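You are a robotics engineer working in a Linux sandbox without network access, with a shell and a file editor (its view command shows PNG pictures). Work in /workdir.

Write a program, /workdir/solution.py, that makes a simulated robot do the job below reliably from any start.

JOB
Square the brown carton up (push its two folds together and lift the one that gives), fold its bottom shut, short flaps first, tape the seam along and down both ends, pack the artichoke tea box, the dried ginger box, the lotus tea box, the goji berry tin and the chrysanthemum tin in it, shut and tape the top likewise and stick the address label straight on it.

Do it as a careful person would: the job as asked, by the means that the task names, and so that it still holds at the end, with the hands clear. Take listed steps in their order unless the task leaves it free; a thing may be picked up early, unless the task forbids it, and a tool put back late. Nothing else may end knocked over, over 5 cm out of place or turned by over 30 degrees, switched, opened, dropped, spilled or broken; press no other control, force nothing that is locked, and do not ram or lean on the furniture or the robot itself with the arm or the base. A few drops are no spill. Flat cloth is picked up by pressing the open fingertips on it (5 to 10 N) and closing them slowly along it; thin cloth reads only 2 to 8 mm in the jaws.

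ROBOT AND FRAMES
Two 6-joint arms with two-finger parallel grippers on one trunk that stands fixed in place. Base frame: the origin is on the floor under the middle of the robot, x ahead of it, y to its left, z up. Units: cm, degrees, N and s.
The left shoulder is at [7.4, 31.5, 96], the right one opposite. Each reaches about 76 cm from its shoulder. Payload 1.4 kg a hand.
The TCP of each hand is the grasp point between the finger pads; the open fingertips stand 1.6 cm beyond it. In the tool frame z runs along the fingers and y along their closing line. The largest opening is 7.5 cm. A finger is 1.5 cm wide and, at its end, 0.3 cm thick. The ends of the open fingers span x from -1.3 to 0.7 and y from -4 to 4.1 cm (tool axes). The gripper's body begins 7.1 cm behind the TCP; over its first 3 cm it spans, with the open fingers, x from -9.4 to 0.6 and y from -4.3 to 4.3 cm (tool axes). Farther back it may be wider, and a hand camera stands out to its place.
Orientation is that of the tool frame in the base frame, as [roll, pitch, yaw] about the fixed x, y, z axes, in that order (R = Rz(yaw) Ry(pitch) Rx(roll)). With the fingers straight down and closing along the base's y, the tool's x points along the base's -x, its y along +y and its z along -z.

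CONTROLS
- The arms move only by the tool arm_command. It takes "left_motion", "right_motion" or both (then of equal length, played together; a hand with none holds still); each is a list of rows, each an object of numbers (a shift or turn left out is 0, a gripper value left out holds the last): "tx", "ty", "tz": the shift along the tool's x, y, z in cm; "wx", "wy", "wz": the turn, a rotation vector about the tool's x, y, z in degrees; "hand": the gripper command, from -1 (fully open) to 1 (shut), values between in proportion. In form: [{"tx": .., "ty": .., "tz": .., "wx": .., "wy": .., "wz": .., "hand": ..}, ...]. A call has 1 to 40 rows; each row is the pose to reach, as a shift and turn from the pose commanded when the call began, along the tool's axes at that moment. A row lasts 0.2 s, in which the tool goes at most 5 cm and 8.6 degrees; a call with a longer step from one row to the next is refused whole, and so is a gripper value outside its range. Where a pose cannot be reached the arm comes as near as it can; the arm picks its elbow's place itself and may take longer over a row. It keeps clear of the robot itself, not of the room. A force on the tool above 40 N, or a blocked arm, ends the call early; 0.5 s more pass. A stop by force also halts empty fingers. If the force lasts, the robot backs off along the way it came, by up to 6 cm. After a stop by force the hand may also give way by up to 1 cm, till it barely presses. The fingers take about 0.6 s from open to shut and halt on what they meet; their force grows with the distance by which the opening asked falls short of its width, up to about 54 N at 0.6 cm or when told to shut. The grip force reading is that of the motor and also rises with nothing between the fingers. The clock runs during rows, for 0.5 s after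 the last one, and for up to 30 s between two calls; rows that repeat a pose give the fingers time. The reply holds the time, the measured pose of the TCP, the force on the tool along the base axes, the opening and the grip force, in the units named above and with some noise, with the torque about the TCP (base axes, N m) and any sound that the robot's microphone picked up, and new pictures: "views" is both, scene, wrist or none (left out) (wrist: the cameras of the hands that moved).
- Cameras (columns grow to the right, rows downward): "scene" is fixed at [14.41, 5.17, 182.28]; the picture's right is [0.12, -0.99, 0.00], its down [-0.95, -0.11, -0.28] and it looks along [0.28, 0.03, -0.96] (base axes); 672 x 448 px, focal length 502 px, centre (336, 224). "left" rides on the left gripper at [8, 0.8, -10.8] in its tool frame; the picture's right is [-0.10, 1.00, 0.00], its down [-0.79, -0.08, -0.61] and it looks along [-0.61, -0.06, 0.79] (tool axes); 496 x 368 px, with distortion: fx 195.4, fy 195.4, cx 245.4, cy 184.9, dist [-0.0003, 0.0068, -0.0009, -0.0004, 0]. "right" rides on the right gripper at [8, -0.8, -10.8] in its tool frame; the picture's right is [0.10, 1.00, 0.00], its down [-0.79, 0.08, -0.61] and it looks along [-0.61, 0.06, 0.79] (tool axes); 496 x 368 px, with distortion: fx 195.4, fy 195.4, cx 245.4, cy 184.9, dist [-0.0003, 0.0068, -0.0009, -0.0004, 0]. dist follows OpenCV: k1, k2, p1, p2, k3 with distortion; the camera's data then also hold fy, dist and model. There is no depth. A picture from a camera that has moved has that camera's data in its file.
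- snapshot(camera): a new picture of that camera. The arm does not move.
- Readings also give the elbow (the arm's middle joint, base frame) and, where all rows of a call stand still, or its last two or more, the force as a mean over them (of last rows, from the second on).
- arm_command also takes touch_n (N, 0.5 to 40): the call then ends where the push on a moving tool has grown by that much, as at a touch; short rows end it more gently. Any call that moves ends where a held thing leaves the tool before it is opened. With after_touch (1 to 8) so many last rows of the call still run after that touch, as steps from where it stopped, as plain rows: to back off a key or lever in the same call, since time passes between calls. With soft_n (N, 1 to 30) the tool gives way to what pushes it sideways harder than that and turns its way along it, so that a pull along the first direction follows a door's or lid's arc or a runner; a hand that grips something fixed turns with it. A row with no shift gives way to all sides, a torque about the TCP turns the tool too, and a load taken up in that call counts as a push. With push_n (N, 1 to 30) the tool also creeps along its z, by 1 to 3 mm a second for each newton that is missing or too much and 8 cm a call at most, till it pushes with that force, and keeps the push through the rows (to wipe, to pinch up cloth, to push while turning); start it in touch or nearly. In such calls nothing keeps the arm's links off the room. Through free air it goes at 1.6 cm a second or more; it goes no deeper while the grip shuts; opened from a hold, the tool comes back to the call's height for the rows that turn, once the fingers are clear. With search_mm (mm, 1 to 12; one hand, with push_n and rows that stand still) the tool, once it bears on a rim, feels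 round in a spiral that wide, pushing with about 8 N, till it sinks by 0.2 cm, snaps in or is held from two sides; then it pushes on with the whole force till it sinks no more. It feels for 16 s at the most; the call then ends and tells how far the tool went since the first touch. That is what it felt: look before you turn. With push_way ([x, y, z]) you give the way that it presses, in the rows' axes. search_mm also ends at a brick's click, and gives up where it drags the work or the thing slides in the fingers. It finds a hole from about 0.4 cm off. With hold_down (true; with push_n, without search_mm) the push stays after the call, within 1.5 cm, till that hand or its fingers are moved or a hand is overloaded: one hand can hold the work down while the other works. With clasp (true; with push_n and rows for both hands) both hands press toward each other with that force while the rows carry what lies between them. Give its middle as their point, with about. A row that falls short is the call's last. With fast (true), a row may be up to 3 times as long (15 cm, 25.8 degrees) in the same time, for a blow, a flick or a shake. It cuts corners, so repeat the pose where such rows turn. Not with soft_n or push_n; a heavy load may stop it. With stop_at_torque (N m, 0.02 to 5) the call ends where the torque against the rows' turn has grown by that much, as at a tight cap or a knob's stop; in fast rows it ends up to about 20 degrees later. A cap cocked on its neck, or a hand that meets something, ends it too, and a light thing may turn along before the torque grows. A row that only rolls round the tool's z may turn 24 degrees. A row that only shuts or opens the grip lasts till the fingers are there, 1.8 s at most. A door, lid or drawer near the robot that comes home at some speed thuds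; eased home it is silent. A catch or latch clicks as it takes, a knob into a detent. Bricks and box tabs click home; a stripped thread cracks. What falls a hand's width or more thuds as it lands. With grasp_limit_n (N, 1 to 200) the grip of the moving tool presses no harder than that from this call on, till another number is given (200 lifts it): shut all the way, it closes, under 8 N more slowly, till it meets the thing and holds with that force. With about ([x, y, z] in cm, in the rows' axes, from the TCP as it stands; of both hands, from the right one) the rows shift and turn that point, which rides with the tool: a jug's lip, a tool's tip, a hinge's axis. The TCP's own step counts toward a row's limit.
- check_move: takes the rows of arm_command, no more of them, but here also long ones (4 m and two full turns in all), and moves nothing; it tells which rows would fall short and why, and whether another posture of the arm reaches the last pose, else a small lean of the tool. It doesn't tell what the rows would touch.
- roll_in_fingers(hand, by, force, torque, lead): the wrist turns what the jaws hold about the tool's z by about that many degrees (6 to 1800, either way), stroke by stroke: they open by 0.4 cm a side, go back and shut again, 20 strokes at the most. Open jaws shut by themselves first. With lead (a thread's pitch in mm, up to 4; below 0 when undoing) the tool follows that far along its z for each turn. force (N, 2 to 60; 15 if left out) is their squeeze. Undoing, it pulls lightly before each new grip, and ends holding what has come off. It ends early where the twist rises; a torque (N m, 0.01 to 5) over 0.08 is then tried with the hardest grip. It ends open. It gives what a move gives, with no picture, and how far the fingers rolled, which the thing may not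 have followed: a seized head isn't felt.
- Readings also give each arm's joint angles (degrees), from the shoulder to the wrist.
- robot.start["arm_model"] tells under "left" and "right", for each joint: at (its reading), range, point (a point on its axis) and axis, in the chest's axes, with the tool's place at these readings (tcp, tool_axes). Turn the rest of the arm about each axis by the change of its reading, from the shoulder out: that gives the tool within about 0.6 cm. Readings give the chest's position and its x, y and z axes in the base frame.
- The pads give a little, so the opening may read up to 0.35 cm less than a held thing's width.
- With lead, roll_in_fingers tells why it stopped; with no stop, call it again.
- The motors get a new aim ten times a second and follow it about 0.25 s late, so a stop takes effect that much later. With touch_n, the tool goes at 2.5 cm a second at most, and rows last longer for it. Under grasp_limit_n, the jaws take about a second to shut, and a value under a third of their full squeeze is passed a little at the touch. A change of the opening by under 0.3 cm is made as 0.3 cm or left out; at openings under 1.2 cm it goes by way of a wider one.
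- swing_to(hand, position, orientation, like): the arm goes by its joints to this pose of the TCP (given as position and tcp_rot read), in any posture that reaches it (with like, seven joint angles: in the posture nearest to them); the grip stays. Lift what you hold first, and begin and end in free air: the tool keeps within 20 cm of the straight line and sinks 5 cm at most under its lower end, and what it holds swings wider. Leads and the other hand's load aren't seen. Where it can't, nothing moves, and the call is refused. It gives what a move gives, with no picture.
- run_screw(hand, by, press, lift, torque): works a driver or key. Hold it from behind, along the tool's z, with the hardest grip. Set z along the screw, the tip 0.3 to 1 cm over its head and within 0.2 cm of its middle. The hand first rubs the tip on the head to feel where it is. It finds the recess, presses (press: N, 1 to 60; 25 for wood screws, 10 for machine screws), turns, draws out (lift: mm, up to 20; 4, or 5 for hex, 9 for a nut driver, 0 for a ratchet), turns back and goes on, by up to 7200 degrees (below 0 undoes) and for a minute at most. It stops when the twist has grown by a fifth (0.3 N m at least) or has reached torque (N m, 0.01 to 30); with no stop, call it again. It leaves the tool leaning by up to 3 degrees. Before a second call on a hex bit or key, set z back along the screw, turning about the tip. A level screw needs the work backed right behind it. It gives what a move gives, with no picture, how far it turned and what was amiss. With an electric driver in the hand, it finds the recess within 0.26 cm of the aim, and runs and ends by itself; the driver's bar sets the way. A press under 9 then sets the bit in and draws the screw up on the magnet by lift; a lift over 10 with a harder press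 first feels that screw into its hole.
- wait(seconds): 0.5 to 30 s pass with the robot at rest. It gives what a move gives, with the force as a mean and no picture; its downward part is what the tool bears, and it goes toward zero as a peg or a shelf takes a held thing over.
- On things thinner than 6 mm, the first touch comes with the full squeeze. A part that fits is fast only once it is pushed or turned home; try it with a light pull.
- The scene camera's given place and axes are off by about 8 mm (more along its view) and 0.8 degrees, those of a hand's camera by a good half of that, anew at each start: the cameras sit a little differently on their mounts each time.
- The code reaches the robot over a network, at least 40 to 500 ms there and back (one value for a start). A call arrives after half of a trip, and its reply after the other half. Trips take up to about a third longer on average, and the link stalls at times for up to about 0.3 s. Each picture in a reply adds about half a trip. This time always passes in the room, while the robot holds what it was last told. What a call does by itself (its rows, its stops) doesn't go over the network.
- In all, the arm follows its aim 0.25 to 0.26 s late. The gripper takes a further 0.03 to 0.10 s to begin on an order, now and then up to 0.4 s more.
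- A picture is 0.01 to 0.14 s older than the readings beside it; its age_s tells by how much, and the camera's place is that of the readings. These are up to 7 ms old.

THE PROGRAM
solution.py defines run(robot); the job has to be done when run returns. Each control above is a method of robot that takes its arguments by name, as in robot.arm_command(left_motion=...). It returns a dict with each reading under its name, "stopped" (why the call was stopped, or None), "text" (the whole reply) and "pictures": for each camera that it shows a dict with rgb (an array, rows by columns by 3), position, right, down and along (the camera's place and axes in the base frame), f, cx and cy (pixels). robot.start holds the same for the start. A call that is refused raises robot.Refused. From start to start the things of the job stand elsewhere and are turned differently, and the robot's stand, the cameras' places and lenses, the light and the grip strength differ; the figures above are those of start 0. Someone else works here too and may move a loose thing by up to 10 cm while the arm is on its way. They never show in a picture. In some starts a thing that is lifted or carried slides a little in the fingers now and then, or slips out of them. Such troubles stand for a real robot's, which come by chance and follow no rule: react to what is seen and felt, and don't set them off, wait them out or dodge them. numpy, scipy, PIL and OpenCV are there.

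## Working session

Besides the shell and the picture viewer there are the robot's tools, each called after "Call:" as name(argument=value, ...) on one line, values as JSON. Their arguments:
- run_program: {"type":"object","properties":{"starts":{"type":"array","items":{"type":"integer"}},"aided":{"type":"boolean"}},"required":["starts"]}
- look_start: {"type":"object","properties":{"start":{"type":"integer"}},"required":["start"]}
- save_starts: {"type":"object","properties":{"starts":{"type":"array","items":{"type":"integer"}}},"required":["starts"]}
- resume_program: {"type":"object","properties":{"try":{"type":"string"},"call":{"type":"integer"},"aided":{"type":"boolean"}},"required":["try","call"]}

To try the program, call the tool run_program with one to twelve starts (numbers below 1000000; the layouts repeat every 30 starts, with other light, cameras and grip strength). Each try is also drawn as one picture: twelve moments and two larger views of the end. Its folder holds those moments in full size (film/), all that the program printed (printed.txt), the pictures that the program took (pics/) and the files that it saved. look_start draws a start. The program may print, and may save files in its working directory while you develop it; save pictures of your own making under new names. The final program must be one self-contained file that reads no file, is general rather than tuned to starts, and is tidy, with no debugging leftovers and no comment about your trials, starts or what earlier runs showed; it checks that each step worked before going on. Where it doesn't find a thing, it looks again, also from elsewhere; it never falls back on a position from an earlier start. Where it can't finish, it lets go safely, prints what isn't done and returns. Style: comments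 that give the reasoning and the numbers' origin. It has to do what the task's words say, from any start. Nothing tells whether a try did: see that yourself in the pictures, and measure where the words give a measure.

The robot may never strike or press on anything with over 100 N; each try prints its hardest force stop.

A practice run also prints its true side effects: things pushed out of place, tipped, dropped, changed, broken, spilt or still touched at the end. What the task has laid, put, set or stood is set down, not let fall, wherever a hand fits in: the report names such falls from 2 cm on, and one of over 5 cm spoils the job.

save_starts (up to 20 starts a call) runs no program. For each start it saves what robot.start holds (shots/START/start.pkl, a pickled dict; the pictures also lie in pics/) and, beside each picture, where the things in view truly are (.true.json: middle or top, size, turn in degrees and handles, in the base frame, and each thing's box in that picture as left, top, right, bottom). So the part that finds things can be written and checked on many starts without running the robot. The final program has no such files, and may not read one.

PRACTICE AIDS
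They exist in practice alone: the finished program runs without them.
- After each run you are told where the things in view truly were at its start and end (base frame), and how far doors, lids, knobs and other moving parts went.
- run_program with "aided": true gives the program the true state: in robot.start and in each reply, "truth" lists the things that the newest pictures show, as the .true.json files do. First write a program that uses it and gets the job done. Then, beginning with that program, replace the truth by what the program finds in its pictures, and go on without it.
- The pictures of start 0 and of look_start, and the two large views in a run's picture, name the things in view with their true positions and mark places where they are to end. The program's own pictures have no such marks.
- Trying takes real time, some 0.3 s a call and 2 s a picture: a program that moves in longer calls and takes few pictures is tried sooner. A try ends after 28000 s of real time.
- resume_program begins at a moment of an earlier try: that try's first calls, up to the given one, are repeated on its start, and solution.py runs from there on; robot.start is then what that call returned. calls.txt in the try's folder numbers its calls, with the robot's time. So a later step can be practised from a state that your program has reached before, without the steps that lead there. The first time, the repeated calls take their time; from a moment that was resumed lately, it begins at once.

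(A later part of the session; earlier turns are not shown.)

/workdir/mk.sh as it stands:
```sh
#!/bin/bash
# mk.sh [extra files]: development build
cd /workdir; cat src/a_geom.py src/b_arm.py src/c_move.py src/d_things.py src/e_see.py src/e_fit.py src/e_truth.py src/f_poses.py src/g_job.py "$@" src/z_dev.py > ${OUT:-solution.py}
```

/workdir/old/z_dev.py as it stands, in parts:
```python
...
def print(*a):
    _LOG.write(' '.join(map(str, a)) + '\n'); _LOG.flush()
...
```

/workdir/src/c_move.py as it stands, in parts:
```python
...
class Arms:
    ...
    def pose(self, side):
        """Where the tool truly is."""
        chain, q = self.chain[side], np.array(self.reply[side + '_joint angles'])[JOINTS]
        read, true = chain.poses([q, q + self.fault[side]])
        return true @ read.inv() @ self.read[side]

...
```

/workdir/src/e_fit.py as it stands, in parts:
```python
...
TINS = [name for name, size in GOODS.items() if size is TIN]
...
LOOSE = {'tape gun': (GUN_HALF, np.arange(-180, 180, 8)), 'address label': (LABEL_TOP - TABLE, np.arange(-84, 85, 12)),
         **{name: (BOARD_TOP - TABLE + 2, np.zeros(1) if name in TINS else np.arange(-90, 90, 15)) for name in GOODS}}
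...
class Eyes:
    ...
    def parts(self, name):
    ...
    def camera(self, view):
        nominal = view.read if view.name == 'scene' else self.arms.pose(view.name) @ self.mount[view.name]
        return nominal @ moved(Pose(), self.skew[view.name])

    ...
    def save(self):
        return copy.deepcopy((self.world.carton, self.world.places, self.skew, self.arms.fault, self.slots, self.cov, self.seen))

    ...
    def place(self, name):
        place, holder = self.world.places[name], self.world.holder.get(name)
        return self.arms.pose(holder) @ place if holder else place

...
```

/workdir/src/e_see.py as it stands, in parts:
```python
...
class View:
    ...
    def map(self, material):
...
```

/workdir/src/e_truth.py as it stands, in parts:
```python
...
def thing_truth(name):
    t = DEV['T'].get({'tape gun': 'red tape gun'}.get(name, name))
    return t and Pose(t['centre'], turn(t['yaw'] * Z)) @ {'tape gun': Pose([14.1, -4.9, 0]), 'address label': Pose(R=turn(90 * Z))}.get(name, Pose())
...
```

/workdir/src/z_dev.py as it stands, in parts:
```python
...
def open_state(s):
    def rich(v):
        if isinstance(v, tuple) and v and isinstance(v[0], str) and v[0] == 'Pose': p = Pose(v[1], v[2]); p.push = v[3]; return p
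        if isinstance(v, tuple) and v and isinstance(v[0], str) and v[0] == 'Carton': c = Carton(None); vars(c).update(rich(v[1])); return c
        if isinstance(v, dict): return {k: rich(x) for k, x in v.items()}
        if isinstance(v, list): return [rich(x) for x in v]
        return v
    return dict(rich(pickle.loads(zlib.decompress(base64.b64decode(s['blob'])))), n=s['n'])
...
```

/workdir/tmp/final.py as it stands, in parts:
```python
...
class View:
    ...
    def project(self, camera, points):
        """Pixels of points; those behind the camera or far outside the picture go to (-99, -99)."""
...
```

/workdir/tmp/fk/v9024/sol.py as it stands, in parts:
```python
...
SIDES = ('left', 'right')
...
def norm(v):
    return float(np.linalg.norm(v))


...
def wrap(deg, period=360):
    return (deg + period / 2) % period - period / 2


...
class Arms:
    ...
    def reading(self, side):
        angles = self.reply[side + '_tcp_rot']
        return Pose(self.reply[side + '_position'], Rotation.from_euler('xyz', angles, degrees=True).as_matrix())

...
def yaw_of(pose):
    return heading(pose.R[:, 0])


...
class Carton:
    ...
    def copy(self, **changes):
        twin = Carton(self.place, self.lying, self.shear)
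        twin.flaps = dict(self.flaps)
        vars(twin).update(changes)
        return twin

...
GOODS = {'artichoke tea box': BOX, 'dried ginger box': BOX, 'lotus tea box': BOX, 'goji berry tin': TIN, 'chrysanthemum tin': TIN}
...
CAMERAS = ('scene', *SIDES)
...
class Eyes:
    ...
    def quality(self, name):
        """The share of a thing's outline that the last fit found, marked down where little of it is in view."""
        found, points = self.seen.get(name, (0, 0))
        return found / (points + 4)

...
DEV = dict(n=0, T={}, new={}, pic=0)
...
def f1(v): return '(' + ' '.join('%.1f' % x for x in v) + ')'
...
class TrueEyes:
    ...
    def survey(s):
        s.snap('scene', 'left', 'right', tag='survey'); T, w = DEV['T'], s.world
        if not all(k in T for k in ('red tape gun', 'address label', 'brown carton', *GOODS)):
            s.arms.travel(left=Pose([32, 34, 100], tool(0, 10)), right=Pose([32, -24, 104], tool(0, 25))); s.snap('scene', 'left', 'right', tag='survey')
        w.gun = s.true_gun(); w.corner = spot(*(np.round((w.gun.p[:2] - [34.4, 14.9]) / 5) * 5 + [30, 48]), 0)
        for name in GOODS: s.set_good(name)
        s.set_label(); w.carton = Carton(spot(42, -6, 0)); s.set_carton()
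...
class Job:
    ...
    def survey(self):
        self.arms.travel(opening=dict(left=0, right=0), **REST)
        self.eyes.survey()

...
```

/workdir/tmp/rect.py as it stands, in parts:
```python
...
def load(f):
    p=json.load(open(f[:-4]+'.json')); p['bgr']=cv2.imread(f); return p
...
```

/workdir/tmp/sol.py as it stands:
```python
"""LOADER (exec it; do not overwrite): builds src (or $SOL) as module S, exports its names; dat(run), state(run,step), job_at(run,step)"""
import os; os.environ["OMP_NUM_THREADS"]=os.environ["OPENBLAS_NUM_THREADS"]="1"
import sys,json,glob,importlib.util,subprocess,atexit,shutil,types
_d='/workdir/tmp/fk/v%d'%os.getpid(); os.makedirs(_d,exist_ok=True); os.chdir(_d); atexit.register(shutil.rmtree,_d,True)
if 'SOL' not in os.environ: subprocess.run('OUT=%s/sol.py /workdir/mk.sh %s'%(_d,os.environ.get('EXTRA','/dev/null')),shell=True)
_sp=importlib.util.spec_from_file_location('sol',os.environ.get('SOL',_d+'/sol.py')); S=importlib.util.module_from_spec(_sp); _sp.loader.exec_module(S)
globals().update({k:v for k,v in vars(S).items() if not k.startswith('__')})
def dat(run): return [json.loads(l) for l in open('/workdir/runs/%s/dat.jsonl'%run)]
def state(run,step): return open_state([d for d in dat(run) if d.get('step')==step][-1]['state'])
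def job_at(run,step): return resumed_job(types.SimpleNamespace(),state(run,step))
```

```bash
cd /workdir; cat src/e_see.py; ls runs/059_start159/pics | head -8
```

```text
# ---------------------------------------------------------------- pictures

# Colours are points (log red/green, log green/blue) after white balance. Glare and print draw a colour toward grey
# and shade deepens it, so each is a sector of that plane: its direction, half its width, and its least strength.
WOOD = vec(0.30, 0.37)
COLOURS = dict(green=(131, 26, 0.15), pink=(-15, 12, 0.2), red=(16, 11, 0.45), yellow=(82, 6, 0.85), orange=(63, 6.5, 0.85))


def soft(v):
    """A smooth step from 0 to 1 about v = 0."""
    return 0.5 + 0.5 * np.tanh(v)


class View:
    """One picture with, for each material, how much each pixel looks like it."""

    def __init__(self, name, picture, cast=(0, 0)):
        self.read = Pose(picture['position'], nearest_rotation(np.column_stack([picture[k] for k in ('right', 'down', 'along')])))
        self.f, self.centre = picture['f'], vec(picture['cx'], picture['cy'])
        self.dist = picture.get('dist', np.zeros(5))
        self.rgb = cv2.GaussianBlur(picture['rgb'].astype(np.float32), (0, 0), 0.7) + 6
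        log = np.log(cv2.GaussianBlur(self.rgb, (0, 0), 0.8))
        self.light = log.mean(2) - np.percentile(log.mean(2), 97)
        self.chroma = log[..., :2] - log[..., 1:]
        self.name, self.cast, self.maps = name, cast, {}
        self.hidden = np.zeros((math.ceil(log.shape[0] / 6), math.ceil(log.shape[1] / 6)), bool)  # by the arms, in cells of 6 pixels

    def project(self, camera, points):
        """Pixels of points; those behind the camera or far outside the picture go to (-99, -99)."""
        local = camera.inv() @ points
        ahead = local[..., 2:] > 0.55 * np.linalg.norm(local[..., :2], axis=-1, keepdims=True) + 0.5
        flat = local[..., :2] / np.where(ahead, local[..., 2:], 1e3)
        r2 = (flat ** 2).sum(-1, keepdims=True)
        k1, k2, p1, p2, k3 = self.dist
        flat = flat * (1 + r2 * (k1 + r2 * (k2 + r2 * k3)) + 2 * flat @ [[p2], [p1]]) + r2 * vec(p2, p1)
        return np.where(ahead, flat * self.f + self.centre, -99)

    def inside(self, pixels, margin=3):
        return ((pixels > margin) & (pixels < vec(*self.light.shape[::-1]) - 1 - margin)).all(-1)

    def hide(self, camera, balls, parts):
        rows, columns = np.indices(self.hidden.shape) * 6 + 2.5
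        flat = (np.c_[columns.ravel(), rows.ravel()] - self.centre) / self.f
        points = camera @ np.c_[flat * (1 - self.dist[1] * (flat ** 2).sum(1, keepdims=True) ** 2), np.ones(len(flat))]
        hidden = behind_balls(balls, camera.p, points) | np.isfinite(entries(parts, camera.p, points).min(1))
        self.hidden = cv2.dilate(hidden.reshape(self.hidden.shape).astype(np.uint8), np.ones((3, 3))) > 0

    def free(self, pixels):
        cells = np.clip(pixels // 6, 0, np.array(self.hidden.shape[::-1]) - 1).astype(int)
        return ~self.hidden[cells[..., 1], cells[..., 0]]

    def colour_cast(self):
        """From the table, which is most of the brown in front of the robot, and the least yellow of it."""
        pixels = self.project(self.read, np.array([[(x, y, TABLE) for x in range(32, 80)] for y in range(-40, 40)]))
        chroma = sample(self.chroma, pixels)[self.inside(pixels) & (sample(self.light, pixels) > -2)]
        chroma = chroma[np.linalg.norm(chroma - WOOD, axis=1) < 0.2]
        yellowness = chroma[:, 1] - chroma[:, 0]
        return np.median(chroma[yellowness <= np.percentile(yellowness, 70)], 0) - WOOD

    def map(self, material):
        if material not in self.maps:
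            chroma, lit = self.chroma - self.cast, soft((self.light + 2.5) / 0.25)
            if material in ('card', 'wood'):
                yellower = cv2.GaussianBlur(chroma[..., 1] - chroma[..., 0], (0, 0), 1) - (WOOD[1] - WOOD[0])
                like = soft((0.13 - abs(yellower - 0.04)) / 0.03) * soft((chroma.sum(2) - 0.38) / 0.06) * lit
                if material == 'card':  # it is yellower than the table by 0.07, but less so in the light that the table throws back
                    like = np.maximum(like * (0.45 + 0.55 * soft((yellower - 0.03) / 0.025)), self.map('orange'))  # or it is taped
            elif material == 'white':
                like = soft((0.19 - np.linalg.norm(chroma, axis=2)) / 0.05) * soft((self.light + 0.55) / 0.2)
            elif material in ('dark', 'finger'):
                like = np.maximum(soft((0.42 - np.linalg.norm(chroma, axis=2)) / 0.12) * soft((-0.9 - self.light) / 0.3), 1 - lit)
            else:
                hue, half, least = COLOURS[material]
                strength, off = np.linalg.norm(chroma, axis=2), abs(wrap(np.degrees(np.arctan2(chroma[..., 1], chroma[..., 0])) - hue))
                like = soft((0.05 + strength * np.radians(half - off)) / 0.04) * soft((strength - least + 0.5 * np.minimum(self.light + 1.3, 0)) / 0.08)
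            self.maps[material] = like.astype(np.float32)
        return self.maps[material]


def sample(image, pixels):
    """The picture's values at a table of pixels."""
    if not pixels.size:
        return np.zeros(pixels.shape[:2] + image.shape[2:])
    return cv2.remap(image, pixels.astype(np.float32), None, cv2.INTER_LINEAR, borderMode=cv2.BORDER_REPLICATE)


class Solid:
    """A convex body in its own axes: the planes of its faces, and its edges with the faces that meet in them."""

    def __init__(self, corners):
        hull = ConvexHull(corners)
        self.planes = np.unique(hull.equations.round(4) + 0.0, axis=0)
        pairs = [(i, k, j) for i, around in enumerate(hull.neighbors) for k, j in enumerate(around)
                 if i < j and hull.equations[i, :3] @ hull.equations[j, :3] < 0.9999]
        self.ends = hull.points[[np.delete(hull.simplices[i], k) for i, k, _ in pairs]]
        self.faces = hull.equations[[[i, j] for i, _, j in pairs]]


@functools.lru_cache(None)
def cuboid(*size):
    return Solid(np.array(list(itertools.product(*[(-s / 2, s / 2) for s in size]))))


def prism(outline, low, high):
    return Solid(np.array([(x, y, z) for x, y in outline for z in (low, high)]))


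def cylinder(radius, low, high):
    return prism([(1.006 * radius * cos(a), 1.006 * radius * sin(a)) for a in range(0, 360, 15)], low, high)


# A solid at a pose. One without a material only hides what lies behind it.
Part = collections.namedtuple('Part', 'solid pose material owner', defaults=[None])


def entries(parts, eye, points):
    """Where the rays from the eye through the points enter each part, as a share of the way (inf: never)."""
    normals = np.vstack([part.solid.planes[:, :3] @ part.pose.R.T for part in parts])
    heights = np.concatenate([part.solid.planes @ np.r_[part.pose.inv() @ eye, 1] for part in parts])
    first = np.cumsum([0] + [len(part.solid.planes) for part in parts[:-1]])
    rates = (points - eye) @ normals.T + 1e-12
    shares = -heights / rates
    enter = np.maximum.reduceat(np.where(rates < 0, shares, -np.inf), first, 1)
    leave = np.minimum.reduceat(np.where(rates > 0, shares, np.inf), first, 1)
    return np.where((enter < leave) & (enter > 0), enter, np.inf)


def behind_balls(balls, eye, points):
    rays, centres = points - eye, balls[:, :3] - eye
    along = rays / np.linalg.norm(rays, axis=1, keepdims=True) @ centres.T
    return (((centres ** 2).sum(1) - along ** 2 < balls[:, 3] ** 2) & (along > 0)).any(1)


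class Outline:
    """Points on the parts' visible contours in one view, about every 6 pixels."""

    def __init__(self, view, camera, parts, everywhere=False):
        eye, rows = camera.p, []
        for k, part in enumerate(parts):
            facing = part.solid.faces @ np.r_[part.pose.inv() @ eye, 1] > 0
            contour = (facing[:, 0] != facing[:, 1]) & bool(part.material)
            ends = part.pose @ part.solid.ends[contour]
            rows.append(np.c_[ends.reshape(-1, 6), part.solid.faces[contour, :, :3].sum(1) @ part.pose.R.T, np.full(len(ends), k)])
        rows = np.vstack(rows)
        counts = np.ceil(np.linalg.norm(rows[:, 3:6] - rows[:, :3], axis=1) / 0.35).astype(int)
        shares = np.concatenate([(np.arange(n) + 0.5) / n for n in counts])[:, None]
        rows = np.repeat(rows, counts, 0)
        points = rows[:, :3] + shares * (rows[:, 3:6] - rows[:, :3])
        pixels = view.project(camera, points)
        steps = np.linalg.norm(view.project(camera, points + (rows[:, 3:6] - rows[:, :3]) / np.repeat(counts, counts)[:, None]) - pixels, axis=1)
        keep = view.inside(pixels) & (np.diff(np.cumsum(np.minimum(steps, 6)) // 6, prepend=0) > 0)
        rows, points, pixels = rows[keep], points[keep], pixels[keep]
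        outward = np.cross(rows[:, 3:6] - rows[:, :3], points - eye)
        outward *= (np.sign((outward * rows[:, 6:9]).sum(1)) / np.linalg.norm(outward, axis=1))[:, None]
        normals = (outward @ camera.R)[:, :2]
        scale = view.f / (camera.inv() @ points)[:, 2] / np.linalg.norm(normals, axis=1)  # pixels per cm
        own = rows[:, 9].astype(int)
        behind = entries(parts, eye, points + outward * (2.5 / scale)[:, None])
        keep = (behind.min(1) > 1 - 0.6 / np.linalg.norm(points - eye, axis=1)) & (entries(parts, eye, points + 0.02 * outward).min(1) > 0.995)
        materials = np.array([str(part.material) for part in parts])
        inner = np.isfinite(behind.min(1)) & (materials[behind.argmin(1)] == materials[own])  # the same material lies behind
        keep &= np.where(materials[own] == 'finger', ~inner, view.free(pixels) | everywhere)
        self.part, self.points, self.pixels, self.outward, self.scale = own[keep], points[keep], pixels[keep], outward[keep], scale[keep]
        self.normals = (normals / np.linalg.norm(normals, axis=1, keepdims=True))[keep]
        self.material, self.inner = materials[self.part], inner[keep]

    def match(self, view, reach):
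        """The four best edges in the picture across each point: their offsets in pixels, and strengths from 0 to 1."""
        steps = np.arange(-reach - 4, reach + 5)
        lines = self.pixels[:, None] + steps[:, None] * self.normals[:, None]
        aside = 1.5 * self.normals[:, None, ::-1] * [1, -1]
        colour = sum(sample(view.rgb, lines + k * aside) for k in (-1, 0, 1))
        change = (colour[:, 5:-3] - colour[:, 3:-5]) / (colour[:, 5:-3] + colour[:, 3:-5] + 60)
        contrast = np.sqrt(change.mean(2) ** 2 + 12 * change.var(2))
        slope = np.linalg.norm(colour[:, 5:-3] - colour[:, 3:-5], axis=2) * np.sqrt(contrast / (abs(change.mean(2)) + 0.3 * contrast + 1e-6))
        like = np.zeros(lines.shape[:2])
        for material in set(self.material):
            like[self.material == material] = sample(view.map(material), lines[self.material == material])
        within, beyond = (like[:, :-8] + like[:, 1:-7] + like[:, 2:-6]) / 3, (like[:, 6:-2] + like[:, 7:-1] + like[:, 8:]) / 3
        strength = contrast ** 2 / (contrast ** 2 + 0.04 ** 2) * np.where(self.inner[:, None], 0.6 * np.maximum(within, beyond), within * (1 - 0.8 * beyond))
        before, here, after = slope[:, :-2], slope[:, 1:-1], slope[:, 2:]
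        free = view.inside(lines[:, 5:-5], 1) & (view.free(lines[:, 5:-5]) | (self.material == 'finger')[:, None])
        strength = strength[:, 1:-1] * ((here >= before) & (here > after) & free)
        offsets = steps[5:-5] + 0.5 * (before - after) / np.minimum(before + after - 2 * here, -1e-6)
        best = np.argsort(-strength, 1)[:, :4]
        return np.clip(np.take_along_axis(offsets, best, 1), -reach, reach), np.take_along_axis(strength, best, 1)
000_left.json
000_left.png
000_right.json
000_right.png
000_scene.json
000_scene.png
003_scene.json
003_scene.png
```

```bash
cd /workdir; python3 - <<'E'
from PIL import Image
import glob
fs=sorted(glob.glob('runs/059_start159/pics/00[345]_*.png')); print(fs)
a=Image.open(fs[0]); b=Image.open([f for f in fs if 'left' in f][0])
im=Image.new('RGB',(672*2,900)); im.paste(a.crop((100,60,436,284)).resize((672,448),Image.LANCZOS),(0,0)); im.paste(a,(672,0)); im.paste(b,(0,450)); im=im.crop((0,0,1344,820)); im.save('tmp/a.png')
E
ls tmp/*.py | tr '\n' ' '; ls shots | wc -l
```

```text
['runs/059_start159/pics/003_scene.png', 'runs/059_start159/pics/004_left.png', 'runs/059_start159/pics/005_right.png']
tmp/b1.py tmp/b2.py tmp/b3.py tmp/b4.py tmp/b5.py tmp/bc.py tmp/bench.py tmp/bg.py tmp/blend.py tmp/blk.py tmp/br.py tmp/br2.py tmp/br3.py tmp/bs.py tmp/c2.py tmp/cal.py tmp/calls.py tmp/camerr.py tmp/col.py tmp/crop.py tmp/d1.py tmp/e1.py tmp/e2.py tmp/e3.py tmp/e4.py tmp/e5.py tmp/e6.py tmp/ed.py tmp/ed1.py tmp/ed2.py tmp/ed3.py tmp/fake.py tmp/final.py tmp/fitload.py tmp/fl.py tmp/g.py tmp/g2.py tmp/gap.py tmp/grab.py tmp/gt.py tmp/gw.py tmp/gy.py tmp/gz.py tmp/k1.py tmp/k2.py tmp/k3.py tmp/k4.py tmp/k5.py tmp/kin.py tmp/l1.py tmp/ld.py tmp/mo.py tmp/mont.py tmp/mv.py tmp/ol.py tmp/ov.py tmp/pics.py tmp/pnp.py tmp/pv.py tmp/q.py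 tmp/q1.py tmp/r.py tmp/r2.py tmp/reach.py tmp/rec.py tmp/rect.py tmp/res.py tmp/rp.py tmp/s.py tmp/s1.py tmp/s10.py tmp/s11.py tmp/s12.py tmp/s2.py tmp/s3.py tmp/s4.py tmp/s5.py tmp/s6.py tmp/s7.py tmp/s8.py tmp/s9.py tmp/sh.py tmp/smoke.py tmp/sol.py tmp/stats.py tmp/sub.py tmp/sync.py tmp/t.py tmp/t1.py tmp/t10.py tmp/t11.py tmp/t2.py tmp/t3.py tmp/t4.py tmp/t5.py tmp/t6.py tmp/t7.py tmp/t8.py tmp/t9.py tmp/tails.py tmp/v.py tmp/v1.py tmp/v10.py tmp/v2.py tmp/v3.py tmp/v4.py tmp/v5.py tmp/v6.py tmp/v7.py tmp/v8.py tmp/v9.py tmp/var.py tmp/vis.py tmp/w1.py tmp/w2.py tmp/w3.py tmp/w4.py tmp/w5.py tmp/w6.py tmp/x.py tmp/x1.py 41
```

View /workdir/tmp/a.png

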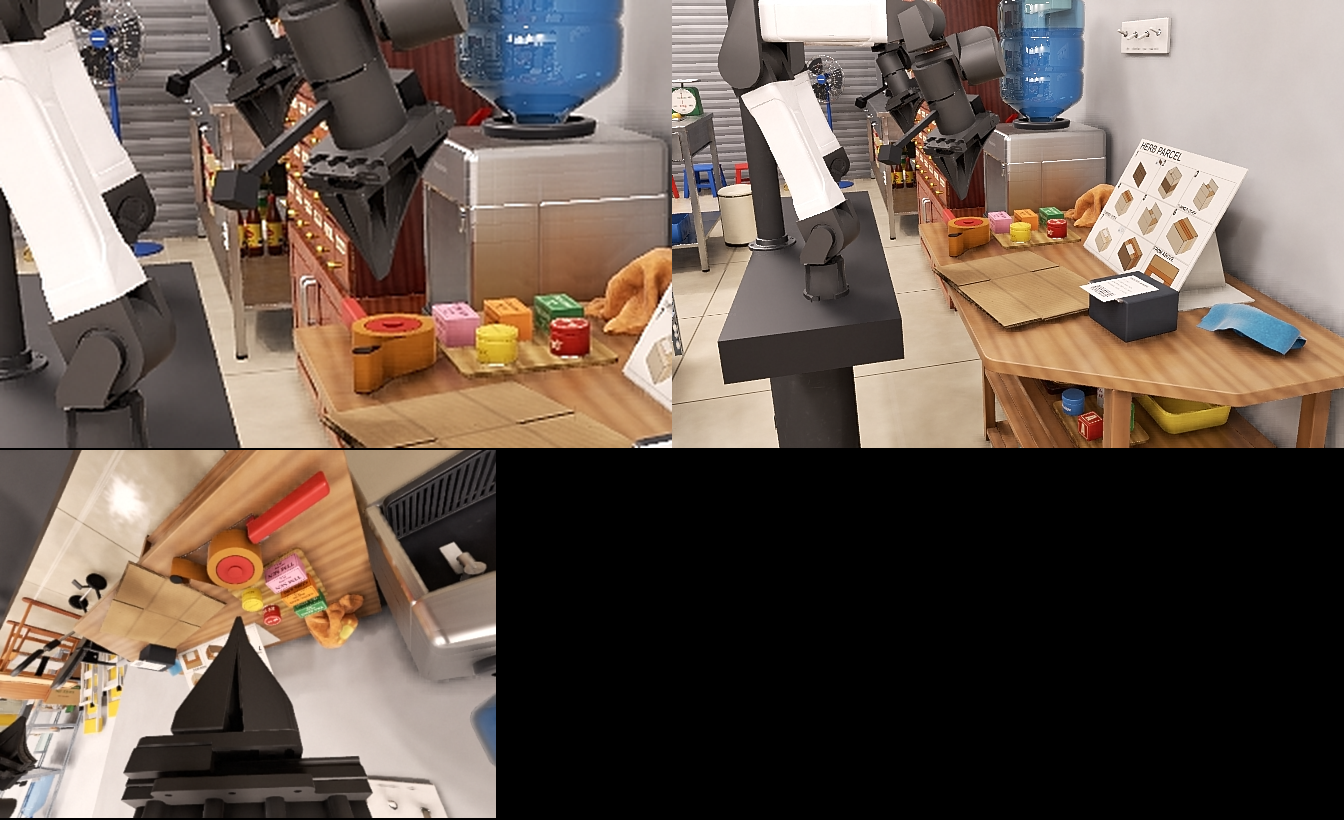

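```bash
cd /workdir; ls -lt tmp/*.py | head -30 | awk '{print $8,$9}' | tr '\n' ' '; echo; for f in rp v10 s12 bench; do echo "--- $f"; head -c 1500 tmp/$f.py; done; cat src/z_dev.py | head -60
```

```text
12:44 tmp/q1.py 12:03 tmp/r2.py 12:03 tmp/e6.py 11:25 tmp/r.py 11:23 tmp/k5.py 10:41 tmp/e1.py 10:37 tmp/k4.py 10:36 tmp/k3.py 10:21 tmp/k2.py 10:14 tmp/e5.py 10:00 tmp/e4.py 09:53 tmp/k1.py 09:37 tmp/e3.py 09:34 tmp/gy.py 09:23 tmp/e2.py 08:39 tmp/t.py 07:21 tmp/final.py 07:09 tmp/t1.py 06:15 tmp/t2.py 04:43 tmp/fake.py 04:43 tmp/s.py 04:36 tmp/x.py 04:29 tmp/ld.py 04:24 tmp/grab.py 04:24 tmp/gt.py 04:23 tmp/blend.py 04:22 tmp/gw.py 04:22 tmp/fl.py 04:22 tmp/calls.py 04:21 tmp/sh.py 
--- rp
"""replay: exec this after sol.py; job=replay(run,step,until) runs the job's code on the recorded replies until call number `until` is asked for"""
import glob,cv2
class Done(Exception): pass
class Replay:
    class Refused(Exception): pass
    def __init__(s,run,n,until):
        D=dat(run); s.R={d['n']:d for d in D if 'r' in d}; s.n=n; s.until=until
        F=[f for f in sorted(glob.glob('/workdir/runs/%s/pics/*.png'%run)) if not f.split('/')[-1].startswith('000_')]
        s.P={d['n']:f for d,f in zip([d for d in D if 'pic' in d],F)}
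    def pic(s,n):
        c=json.load(open(s.P[n][:-4]+'.json')); c=dict(c.get('camera',c)); c['rgb']=cv2.imread(s.P[n])[...,::-1].copy(); return c
    def __getattr__(s,control):
        def call(**k):
            if s.n+1>=s.until: raise Done()
            s.n+=1; d=s.R[s.n]
            while d['control']!=control or control=='snapshot' and not s.P[s.n].endswith(k['camera']+'.png'):
                if control=='snapshot' and d['control']!='snapshot': print('replay: out of step at',s.n)
                if d['control']!='snapshot' and control!='snapshot': break
                s.n+=1; d=s.R[s.n]
            DEV['n']=s.n-1
            r=dict(d['r'],text='\n'.join(d['extra'])); r.setdefault('stopped',None)
            if control=='snapshot': r['pictures']={k['camera']:s.pic(s.n)}
            return r
        return call
def replay(run,step,until,show=True):
    st=state(run,step); job=resumed_job(Replay(run,st['n'],until),st); S._LOG.seek(0); S.--- v10
# replay an old run to its step 5 and write a state for resuming; also tests flap scan, held gun and tape check
exec(open('/workdir/tmp/vis.py').read())
n=sys.argv[1]; st,_=run_start(n); r=Stub(st); S.DEV['start']=st; job=S.Job(r); w,a,e=job.world,job.arms,job.eyes; ims=[]
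for k,(reply,pics,expect,now,T,step,tag) in enumerate(looks(n)):
    if step>=5: break
    set_reply(a,reply); r.pics={c:picture(f) for c,f in pics.items()}
    if k==0: e.survey(); continue
    if tag=='gun': e.look_at('tape gun',*pics); job.hold('tape gun','left',S.GUN_GRIP,S.GUN_BALLS); e.doubt('left arm',(0,.7,.7,.7,.3,.3)); continue
    if tag!='carton': continue
    if w.holder and a.width('left')>3: job.release('tape gun',job.homes['tape gun'])
    tc=true_carton(expect,now,T) if 0 else None
    w.carton=carton_of(expect); t=time.time(); scan=() if w.carton.lying else S.OUT
    if scan: w.carton.set_flaps(40,'near','left')
    ok=e.look_at_carton(*pics,scan=scan); print(k,step,ok,'q%.2f'%e.quality('carton'),S.DEV['second'],[round(w.carton.flaps['upper',x]) for x in S.OUT],[round(x) for x in expect['flaps'][:4]],'%.1fs'%(time.time()-t))
    if k in eval(os.environ.get('P','()')): ims+=[draw(e,v,1) for v in e.views]
    if w.holder:
        ok=e.look_at_held('tape gun',*pics); g=w.places['tape gun']@S.GUN_GRIP; print('gun',ok,'q%.2f'%e.quality('tape gun'),S.DEV['second'],f1([*g.p,*S.turn_of(g.R)]),'roller',f1(w.carton.rim.inv()@e.place('tape gun').p),'true',f1(w.carton.rim.inv()@(a.read['left']@S.GUN_G--- s12
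from kin import *
psi=-45
def sp(S,sg,a,R,x,off=0):
    out=sg*Y; r=max(4.6,5.8-.65*a*a/8100); e=-out*sin(a)+Z*cos(a); n=out*cos(a)+Z*sin(a)
    return S@tip_at(11.17*out-.35*Z+r*e+(.5+off)*n+x*X,R)
A=(0,30,60,90,110,126)
L=[l for l in layouts(psi) if l[0][0]<5]; best={}
for h,sg in (('left',1),('right',-1)):
    res=[]
    for yaw in (30,60,90) if sg<0 else (-15,0,15,30):
      for p in (0,10,18,26,34) if sg<0 else (18,26,30,34,38):
        for r0,r1 in ((25,11),(15,11),(15,5),(5,5),(25,20),(35,20)):
          for x in ((0,1.5,3) if sg>0 else (0,)):
            rs=[];own=99
            for k,S,o in L:
                R=lambda a: turn(-sg*(r0+(r1-r0)*a/126)*X)@tool(yaw,p)
                P=[sp(S,sg,0,R(0),x,off=3)]+[sp(S,sg,a,R(a),x) for a in A]
                r=ev(h,P,dict(o,near=flap(S,-X,0,22),far=flap(S,X,0,22)),0,skip=2); rs.append(r)
                own=min(own,min(flap(S,sg*Y,a,14.3).gap(r[3][i+1:i+2]).min() for i,a in enumerate(A)))
            w=worst(rs); g=gap_between(rs[0][3],best['left']).min() if sg<0 else 99
            res.append((min(w[0]/10,w[2][0]+.3,own+.9,(g-1)/3),yaw,p,r0,r1,x,round(w[0]),w[1],float(w[2][0]),w[2][1],round(float(own),1),round(float(g),1),rs[0][3]))
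    res.sort(key=lambda r:-r[0]); best[h]=res[0][-1]
    for r in res[:6]: print(h,r[1:-1])
--- bench
"""exec after sol.py: looks(run) -> records; setup(run,rec) -> job whose robot serves that look's pictures; do(job,rec)"""
exec(open('/workdir/tmp/rp.py').read())
_R={}
def looks(run): return pickle.load(open('/workdir/tmp/looks/%s.pkl'%run,'rb'))
RUNS=[os.path.basename(f)[:-4] for f in sorted(glob.glob('/workdir/tmp/looks/*.pkl'))]
def setup(run,rec):
    if run not in _R: _R.clear(); _R[run]=Replay(run,0,10**9)
    r=_R[run]; st=open_state(rec['state']); r.n=st['n']; job=resumed_job(r,st); return job
def others(rec):
    out=[]
    for d in rec['k'].get('others',()): c=Carton(None); vars(c).update(d); c.flaps=dict(c.flaps); c.place=Pose(*d['place']); out.append(c)
    return out
def do(job,rec):
    k=dict(rec['k'])
    if 'others' in k: k['others']=others(rec)
    return getattr(job.eyes,rec['kind'])(*rec['a'],**k)
def find_look(run,n): return next(r for r in looks(run) if r['n1']==n)


def pack_state(job):
    a, w, e = job.arms, job.world, job.eyes
    def plain(v):
        if isinstance(v, Pose): return ('Pose', v.p, v.R, v.push)
        if isinstance(v, Carton): return ('Carton', {k: plain(x) for k, x in vars(v).items()})
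        if isinstance(v, dict): return {k: plain(x) for k, x in v.items()}
        if isinstance(v, list): return [plain(x) for x in v]
        return v
    d = dict(T=DEV['T'], model={k: DEV['start'][k] for k in ('arm_model', 'chest position')},
             arms={k: getattr(a, k) for k in ('aim', 'goal', 'fault', 'adrift', 'load', 'held', 'read', 'reply')}, world=vars(w),
             eyes={k: getattr(e, k) for k in ('casts', 'mount', 'skew', 'slots', 'cov', 'postures')},
             job={k: v for k, v in vars(job).items() if k not in ('arms', 'world', 'eyes')})
    d['arms']['reply'] = {k: v for k, v in a.reply.items() if k not in ('pictures', 'truth')}
    return dict(n=DEV['n'], blob=base64.b64encode(zlib.compress(pickle.dumps(plain(d)))).decode())
def open_state(s):
    def rich(v):
        if isinstance(v, tuple) and v and isinstance(v[0], str) and v[0] == 'Pose': p = Pose(v[1], v[2]); p.push = v[3]; return p
        if isinstance(v, tuple) and v and isinstance(v[0], str) and v[0] == 'Carton': c = Carton(None); vars(c).update(rich(v[1])); return c
        if isinstance(v, dict): return {k: rich(x) for k, x in v.items()}
        if isinstance(v, list): return [rich(x) for x in v]
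        return v
    return dict(rich(pickle.loads(zlib.decompress(base64.b64decode(s['blob'])))), n=s['n'])
class Resumed:
    def __init__(s, robot, d): s._r = robot; s.start = dict(d['arms']['reply'], **d['model'])
    def __getattr__(s, k): return getattr(s._r, k)
def resumed_job(robot, d):
    robot = Resumed(robot, d); init = Eyes.__init__
    Eyes.__init__ = lambda s, robot, arms, world: vars(s).update(robot=robot, arms=arms, world=world, views=[], seen={}, left_out=set())
    job = Job(robot); Eyes.__init__ = init
    for k in ('arms', 'world', 'eyes'): vars(getattr(job, k)).update(d[k])
    vars(job).update(d['job']); DEV.update(n=d['n'], T=d['T'], start=robot.start)
    return job
def run(robot):
    R = min(RESUME, key=lambda r: abs(r['clock'] - robot.start['clock']) + norm(vec(*r['right']) - robot.start['right_position'])) if robot.start['clock'] > 1 else None
    if R: job = resumed_job(robot, open_state(R['state'])); note('resumed', R['run'], 'clock %.1f, was %.1f' % (robot.start['clock'], R['clock']))
    else: DEV['start'] = robot.start; job = Job(robot)
    if fake(robot): robot.job = job
    t0 = time.process_time()
    try:
        for k, (name, step) in enumerate(job.steps()):
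            if R and k < R['step']: continue
            if k >= globals().get('STOP', 99): break
            job.arms.wait(0.5); r = job.arms.reply
            dump(step=k, name=name, clock=r['clock'], right=r['right_position'], state=pack_state(job))
            note('== %d %s: call %d, clock %.0f, cpu %.1f' % (k, name, DEV['n'], r['clock'], time.process_time() - t0)); job.attempt(step)
        job.arms.wait(0.5); r = job.arms.reply
        dump(step=k if k >= globals().get('STOP', 99) else k + 1, name='end', clock=r['clock'], right=r['right_position'], state=pack_state(job))
        note('== end: call %d, clock %.0f, cpu %.1f' % (DEV['n'], job.arms.reply['clock'], time.process_time() - t0), 'rest %.1f' % DEV.get('rest', 0))
    except Trouble as e:
        note('GAVE UP', e, 'clock %.0f' % job.arms.reply['clock'])
        if fake(robot): raise
        job.give_up()
    except Exception:
        import traceback; note(traceback.format_exc()[-1500:])
        if fake(robot): raise
```

```bash
cd /workdir; cat src/e_truth.py | cut -c1-260; tail -c 700 tmp/rp.py; ls runs | awk -F_ '{print $1}' | uniq -c | tail -22 | tr '\n' ' '; df -h /workdir | tail -1
```

```text
# ---------------- development layer: logs against the truth, resume ----------------
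import json, time, os, pickle, base64, zlib, builtins
np.set_printoptions(suppress=True, linewidth=200)
_LOG = open('log.txt', 'w'); _DAT = open('dat.jsonl', 'w')
DEV = dict(n=0, T={}, new={}, pic=0, second='')
def note(*a):
    _LOG.write(' '.join(map(str, a)) + '\n'); _LOG.flush()
def digits(vs): return ''.join('?' if v != v else '%d' % np.clip(v * 30, 0, 9) for v in vs)
def f1(v): return '(' + ' '.join('%.1f' % x for x in v) + ')'
def dump(**kw):
    _DAT.write(json.dumps(kw, default=lambda a: a.tolist()) + '\n'); _DAT.flush()
def trace(arms, control, r):
    DEV['n'] += 1
    if r.get('clock', 0) > globals().get('LIMIT', 1500): raise RuntimeError('out of time')
    new = {t['name'].replace('brown carton ', ''): t for t in r.get('truth', [])}
    DEV['new'] = dict(DEV['new'] if control == 'snapshot' else {}, **new); DEV['T'].update(new)
    extra = [l[:260] for l in r['text'].split('\n') if l and not l.startswith(('left_', 'right_', 'chest', 'clock', 'left joints', 'right joints', 'stopped')) and 'stops so far' not in l]
    if control != 'snapshot' and (extra or r['stopped']): note('   >>', DEV['n'], (r['stopped'] or '')[:200], *extra)
    dump(n=DEV['n'], control=control, extra=extra, r={k: v for k, v in r.items() if k not in ('pictures', 'text', 'arm_model')})
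def flaps():
    return ' '.join('%s=%.0f' % (''.join(w[0] for w in n.split()), t['now']) for n, t in DEV['T'].items() if 'now' in t and (n == 'back wall' and abs(t['now'] - 90) > 4 or 'flap' in n and abs(t['now']) > 5 and abs(t['now'] - 90) > 1.5))
def carton_truth(c):
    T = DEV['T']; t = T['brown carton']; c = c.copy(); second = c.flaps['lower', 'near'] > 45
    yaw = yaw_of(c.place) + wrap(t['yaw'] + 90 - yaw_of(c.place), 180); R = turn(yaw * Z)
    for n in ('left wall', 'right wall', 'back wall'):
        if n in DEV['new'] or n in T and n == 'back wall': c.shear = 180 - T[n]['now'] if n == 'back wall' else T[n]['now']; break
    if second: c.shear = 90
    p = vec(*t['centre']) + R @ (-7.5 * cos(c.shear) * Y + (0 if c.lying else (-1 if second else 1) * (7.5 * sin(c.shear) + .175)) * X)
    c.place = spot(*p[:2], yaw)
    for wall, n in dict(left='left', right='right', near='back' if second else 'front', far='front' if second else 'back').items():
        k = '%s %s flap' % (n, 'top' if second else 'bottom')
        if k in T: c.flaps['upper', wall] = T[k]['now']
    return c
def thing_truth(name):
    t = DEV['T'].get({'tape gun': 'red tape gun'}.get(name, name))
    return t and Pose(t['centre'], turn(t['yaw'] * Z)) @ {'tape gun': Pose([14.1, -4.9, 0]), 'address label': Pose(R=turn(90 * Z))}.get(name, Pose())
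def off_truth(k):
    if 'brown carton' not in DEV['T']: return ''
    t = carton_truth(k).place
    return 'D%s t%.0f' % (f1([*(k.place.inv() @ t.p)[:2], wrap(yaw_of(t) - yaw_of(k.place))]), DEV['T']['brown carton']['tilt'])
def show(job, tag, *more):
    a, o = job.arms, '%d %s' % (DEV['n'], tag)
    for h in SIDES:
        e = a.tip(h) - a.goal[h] @ TIP
        if a.goal[h].gap(REST[h])[0] > 1: o += ' |%s%s' % (h[0], f1(job.carton.place.R.T @ e)) + (' w%.2f' % a.width(h) if .1 < a.width(h) < 7.3 else '')
    o += ' ' + off_truth(job.carton)
    for m in more:
        if m in DEV['T']: t = DEV['T'][m]; o += ' %s y%.0f t%.0f' % (f1(job.carton.place.inv() @ vec(*t['centre'])), wrap(t['yaw'] - yaw_of(job.carton.place) - 90, 180), t['tilt'])
    note(o, flaps(), *[m for m in more if m not in DEV['T']])
def show_look(job, name):
    e, c = job.eyes, job.carton; o = '%d  see %s q%.2f/%d %s' % (DEV['n'], name[:6], e.quality(name), e.seen.get(name, (0, 0))[1], DEV['second'] if DEV['second'][-1:] != '2' else '')
    if name == 'carton':
        o += ' %s sh%.0f f%s %s %s' % (f1([*c.place.p[:2], yaw_of(c.place)]), c.shear, str([round(c.flaps['upper', w]) for w in OUT]).replace(', ', ','), off_truth(c), flaps())
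    elif name in job.world.holder: g = job.world.places[name] @ GUN_GRIP; o += ' slid' + f1([*g.p, *turn_of(g.R)])
    else:
        p, t = e.place(name), thing_truth(name); o += ' ' + f1([*p.p, yaw_of(p)]) + (' D' + f1([*(t.p - p.p), wrap(yaw_of(t) - yaw_of(p), 180) * (name not in TINS)]) if t else '')
    note(o)
def film(job, *cams, always=False):
    if not always and not globals().get('FILM'): return
    for c in cams or ['scene']:
        trace(job.arms, 'snapshot', job.arms.robot.snapshot(camera=c)); dump(pic=c, n=DEV['n'], tag='film', expect=expected(job.world))
def expected(w):
    w = w.carton; return w and dict(p=w.place.p, yaw=yaw_of(w.place), lying=w.lying, shear=w.shear, flaps=list(w.flaps.values()))
def fake(robot): return hasattr(type(robot), 'FAKE')
def true_roller(job):
    """the true roller in the true rim's axes, the gun's lean and its tilt"""
    t = DEV['T'].get('red tape gun')
    if not t or 'brown carton' not in DEV['T']: return ''
    rim = carton_truth(job.carton).rim; c, h = rim.inv() @ vec(*t['centre']), rim.inv() @ vec(*t['handles'][0]); d = h - c
    own = vec(-9.4, -1.8); lean = math.degrees(math.atan2(d[1], d[2])) - math.degrees(math.atan2(1.8, 9.4))
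    r = c + gun_over(0, 0, 0, lean).R @ vec(14.1, -4.9, 0)
    g = job.carton.rim.inv() @ job.eyes.place('tape gun')
    return 'bel%s %.0f true%s %.0f t%.0f' % (f1(g.p), math.degrees(math.atan2(-g.R[1, 0], -g.R[2, 0])), f1(r), lean, t['tilt'])
f show: print(open('log.txt').read())
    return job
def overlay(job,out='/workdir/tmp/a.png',only=None,scale=1.0):
    e=job.eyes; T=[]
    for v in e.views:
        im=np.clip(v.rgb-6,0,255).astype(np.uint8)[...,::-1].copy(); parts=e.everything(v); o=Outline(v,e.camera(v),parts); off,st=o.match(v,4)
        for p,k,s_,of in zip(o.pixels,o.part,st,off):
            if only is None or parts[k].owner in only: cv2.circle(im,tuple(int(x) for x in p.round()),1,(0,255,0) if (s_*np.exp(-(of/2.5)**2)).max()>.2 else (255,0,255),-1)
        T.append(cv2.resize(im,(int(im.shape[1]*448/im.shape[0]),448)))
    cv2.imwrite(out,cv2.resize(np.hstack(T),None,fx=scale,fy=scale,interpolation=cv2.INTER_AREA))
      1 038      12 039       1 040       1 041       1 042       1 043       1 044       1 045       1 046       1 047       1 048       1 049       1 050       1 051       1 052       1 053       1 054      12 055       1 056       1 057       1 058      12 059 /dev/vda        252G  5.2G   76G   7% /
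```

```bash
cd /workdir; cat > tmp/sv.py <<'E'
"""survey benchmark: python3 tmp/sv.py GLOB ..."""
exec(open('/workdir/tmp/sol.py').read())
import time
def pic(f):
    c=json.load(open(f[:-4]+'.json')); c=dict(c.get('camera',c)); c['rgb']=cv2.imread(f)[...,::-1].copy(); return c
def surveyed(run,which=0):
    D=[]
    for l in open('/workdir/runs/%s/dat.jsonl'%run):
        D.append(json.loads(l))
        if D[-1].get('step')==1: break
    st=[d for d in D if d.get('step')==0]
    if not st: return None
    st=open_state(st[0]['state']); P='/workdir/runs/%s/pics/'%run
    start=dict(st['arms']['reply'],**st['model'],pictures={c:pic(P+'000_%s.png'%c) for c in CAMERAS})
    R=[d for d in D if 'r' in d]; k=[i for i,d in enumerate(R) if d['control']=='snapshot'][3*which]
    F=[f for f in sorted(glob.glob(P+'*.png')) if not f.split('/')[-1].startswith('000_')][3*which:3*which+3]
    T={t['name']:t for d in R[k:k+3] for t in d['r'].get('truth',[])}
    class Rb:
        Refused=Exception
        def snapshot(s,camera): return dict(R[k]['r'],text='',stopped=None,pictures={camera:pic([f for f in F if f.endswith(camera+'.png')][0])})
    r=Rb(); r.start=start; job=Job(r); a=job.arms; a.reply=R[k-1]['r']; a.read={s:a.reading(s) for s in SIDES}
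    DEV['T'].clear(); DEV['T'].update(T); return job
def errors(job):
    out=[]
    for n in LOOSE:
        t=thing_truth(n); p=job.eyes.place(n)
        if t and (norm(t.p-p.p)>2.5 or n not in TINS and abs(wrap(yaw_of(t)-yaw_of(p),180))>12): out.append('%s %s'%(n[:7],f1([*(t.p-p.p)[:2],wrap(yaw_of(t)-yaw_of(p),180)])))
    return out
if __name__=='__main__' and sys.argv[1:]:
    runs=[os.path.basename(f) for g in sys.argv[1:] for f in sorted(glob.glob('/workdir/runs/'+g))]; n=0; lows=[]
    for run in runs:
        try: job=surveyed(run)
        except Exception as e: job=None
        if not job: continue
        m=job.eyes.survey(); e=errors(job); n+=1; lows.append(min(job.eyes.quality(g) for g in GOODS))
        if m or e: print(run,'missing',m,'WRONG',e,flush=True)
    print(n,'surveys; lowest goods q',np.sort(lows).round(2)[:12])
E
ls runs | wc -l; time python3 tmp/sv.py 059_start159 '059_start15[12]'
```

```text
200
059_start159 missing [] WRONG ['dried g (17.1 9.8 51.9)']
3 surveys; lowest goods q [0.57 0.79 0.84]
real	0m14.014s
user	0m13.200s
sys	0m0.387s
```

```bash
cd /workdir; cat > tmp/q1.py <<'E'
import sys; sys.argv=sys.argv[:1]
exec(open('/workdir/tmp/sv.py').read())
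job=surveyed('059_start159'); e=job.eyes
old=e.search
def s(views,name,shifts,changes):
    if name=='dried ginger box' and len(changes)>5:
        t=thing_truth(name); a=e.parts(name)[0].pose.p
        d=np.linalg.norm((shifts+a-t.p)[:,:2],axis=1); print('cands',len(shifts),'near true',(d<2).sum(), (shifts+a)[:, :2].round().tolist())
    old(views,name,shifts,changes)
    if name=='dried ginger box': print(e.place(name).p.round(1),yaw_of(e.place(name)))
e.search=s
e.survey()
T=[]
for v in e.views[:2]:
    m=v.map('orange'); im=np.clip(v.rgb-6,0,255).astype(np.uint8)[...,::-1]
    t=v.project(e.camera(v),thing_truth('dried ginger box').p[None])[0].astype(int)
    c=lambda i: cv2.resize(i[max(t[1]-50,0):max(t[1]-50,0)+100,t[0]-90:t[0]+70],None,fx=4,fy=4,interpolation=cv2.INTER_CUBIC)
    T.append(np.hstack([c(im),c(np.dstack([(m*255).astype(np.uint8)]*3))]))
cv2.imwrite('/workdir/tmp/a.png',np.vstack(T))
E
python3 tmp/q1.py
```

```text
cands 174 near true 14 [[55.0, -3.0], [32.0, 8.0], [32.0, 9.0], [32.0, 10.0], [32.0, 11.0], [32.0, 12.0], [33.0, 9.0], [33.0, 10.0], [33.0, 26.0], [33.0, 27.0], [33.0, 28.0], [33.0, 29.0], [34.0, 9.0], [34.0, 10.0], [35.0, 10.0], [38.0, 12.0], [39.0, 12.0], [40.0, 12.0], [40.0, 13.0], [40.0, 14.0], [40.0, 15.0], [40.0, 16.0], [40.0, 17.0], [40.0, 18.0], [41.0, 13.0], [41.0, 14.0], [41.0, 15.0], [41.0, 16.0], [41.0, 17.0], [41.0, 18.0], [42.0, 13.0], [42.0, 14.0], [42.0, 16.0], [42.0, 17.0], [42.0, 18.0], [43.0, 14.0], [43.0, 15.0], [43.0, 17.0], [43.0, 18.0], [44.0, 16.0], [44.0, 17.0], [45.0, 18.0], [48.0, 22.0], [49.0, 22.0], [49.0, 23.0], [49.0, 24.0], [50.0, 24.0], [50.0, 25.0], [50.0, 26.0], [51.0, 24.0], [51.0, 25.0], [51.0, 26.0], [52.0, 23.0], [52.0, 24.0], [52.0, 25.0], [52.0, 26.0], [53.0, 23.0], [53.0, 24.0], [53.0, 25.0], [53.0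, 28.0], [53.0, 29.0], [53.0, 30.0], [54.0, 23.0], [54.0, 24.0], [54.0, 25.0], [54.0, 28.0], [54.0, 29.0], [54.0, 30.0], [54.0, 31.0], [54.0, 32.0], [54.0, 33.0], [55.0, 21.0], [55.0, 22.0], [55.0, 23.0], [55.0, 28.0], [55.0, 29.0], [55.0, 30.0], [55.0, 31.0], [55.0, 32.0], [55.0, 33.0], [55.0, 34.0], [55.0, 35.0], [55.0, 36.0], [56.0, 21.0], [56.0, 22.0], [56.0, 23.0], [56.0, 24.0], [56.0, 25.0], [56.0, 26.0], [56.0, 27.0], [56.0, 28.0], [56.0, 29.0], [56.0, 30.0], [56.0, 31.0], [56.0, 32.0], [56.0, 33.0], [56.0, 34.0], [56.0, 35.0], [56.0, 36.0], [56.0, 37.0], [56.0, 38.0], [56.0, 39.0], [57.0, 21.0], [57.0, 22.0], [57.0, 23.0], [57.0, 24.0], [57.0, 25.0], [57.0, 26.0], [57.0, 27.0], [57.0, 28.0], [57.0, 29.0], [57.0, 30.0], [57.0, 31.0], [57.0, 32.0], [57.0, 33.0], [57.0, 34.0], [57.0, 35.0], [57.0, 36.0], [57.0, 37.0], [57.0, 38.0], [57.0, 39.0], [58.0, 22.0], [58.0, 23.0], [58.0, 24.0], [58.0, 25.0], [58.0, 26.0], [58.0, 27.0], [58.0, 28.0], [58.0, 29.0], [58.0, 30.0], [58.0, 31.0], [58.0, 32.0], [58.0, 33.0], [58.0, 34.0], [58.0, 35.0], [58.0, 36.0], [58.0, 37.0], [58.0, 38.0], [58.0, 39.0], [59.0, 24.0], [59.0, 25.0], [59.0, 26.0], [59.0, 27.0], [59.0, 28.0], [59.0, 29.0], [59.0, 30.0], [59.0, 31.0], [59.0, 32.0], [59.0, 33.0], [59.0, 34.0], [59.0, 35.0], [59.0, 36.0], [59.0, 37.0], [60.0, 25.0], [60.0, 26.0], [60.0, 27.0], [60.0, 28.0], [60.0, 29.0], [60.0, 30.0], [60.0, 31.0], [60.0, 32.0], [60.0, 33.0], [60.0, 34.0], [60.0, 35.0], [60.0, 36.0], [60.0, 37.0], [61.0, 27.0], [61.0, 32.0], [61.0, 33.0], [61.0, 34.0], [61.0, 35.0], [61.0, 36.0], [61.0, 37.0], [62.0, 27.0]]
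[40.4 18.  76.8] 59.99999999999999
[40.4 19.  76.8] 53.99999999999999
```

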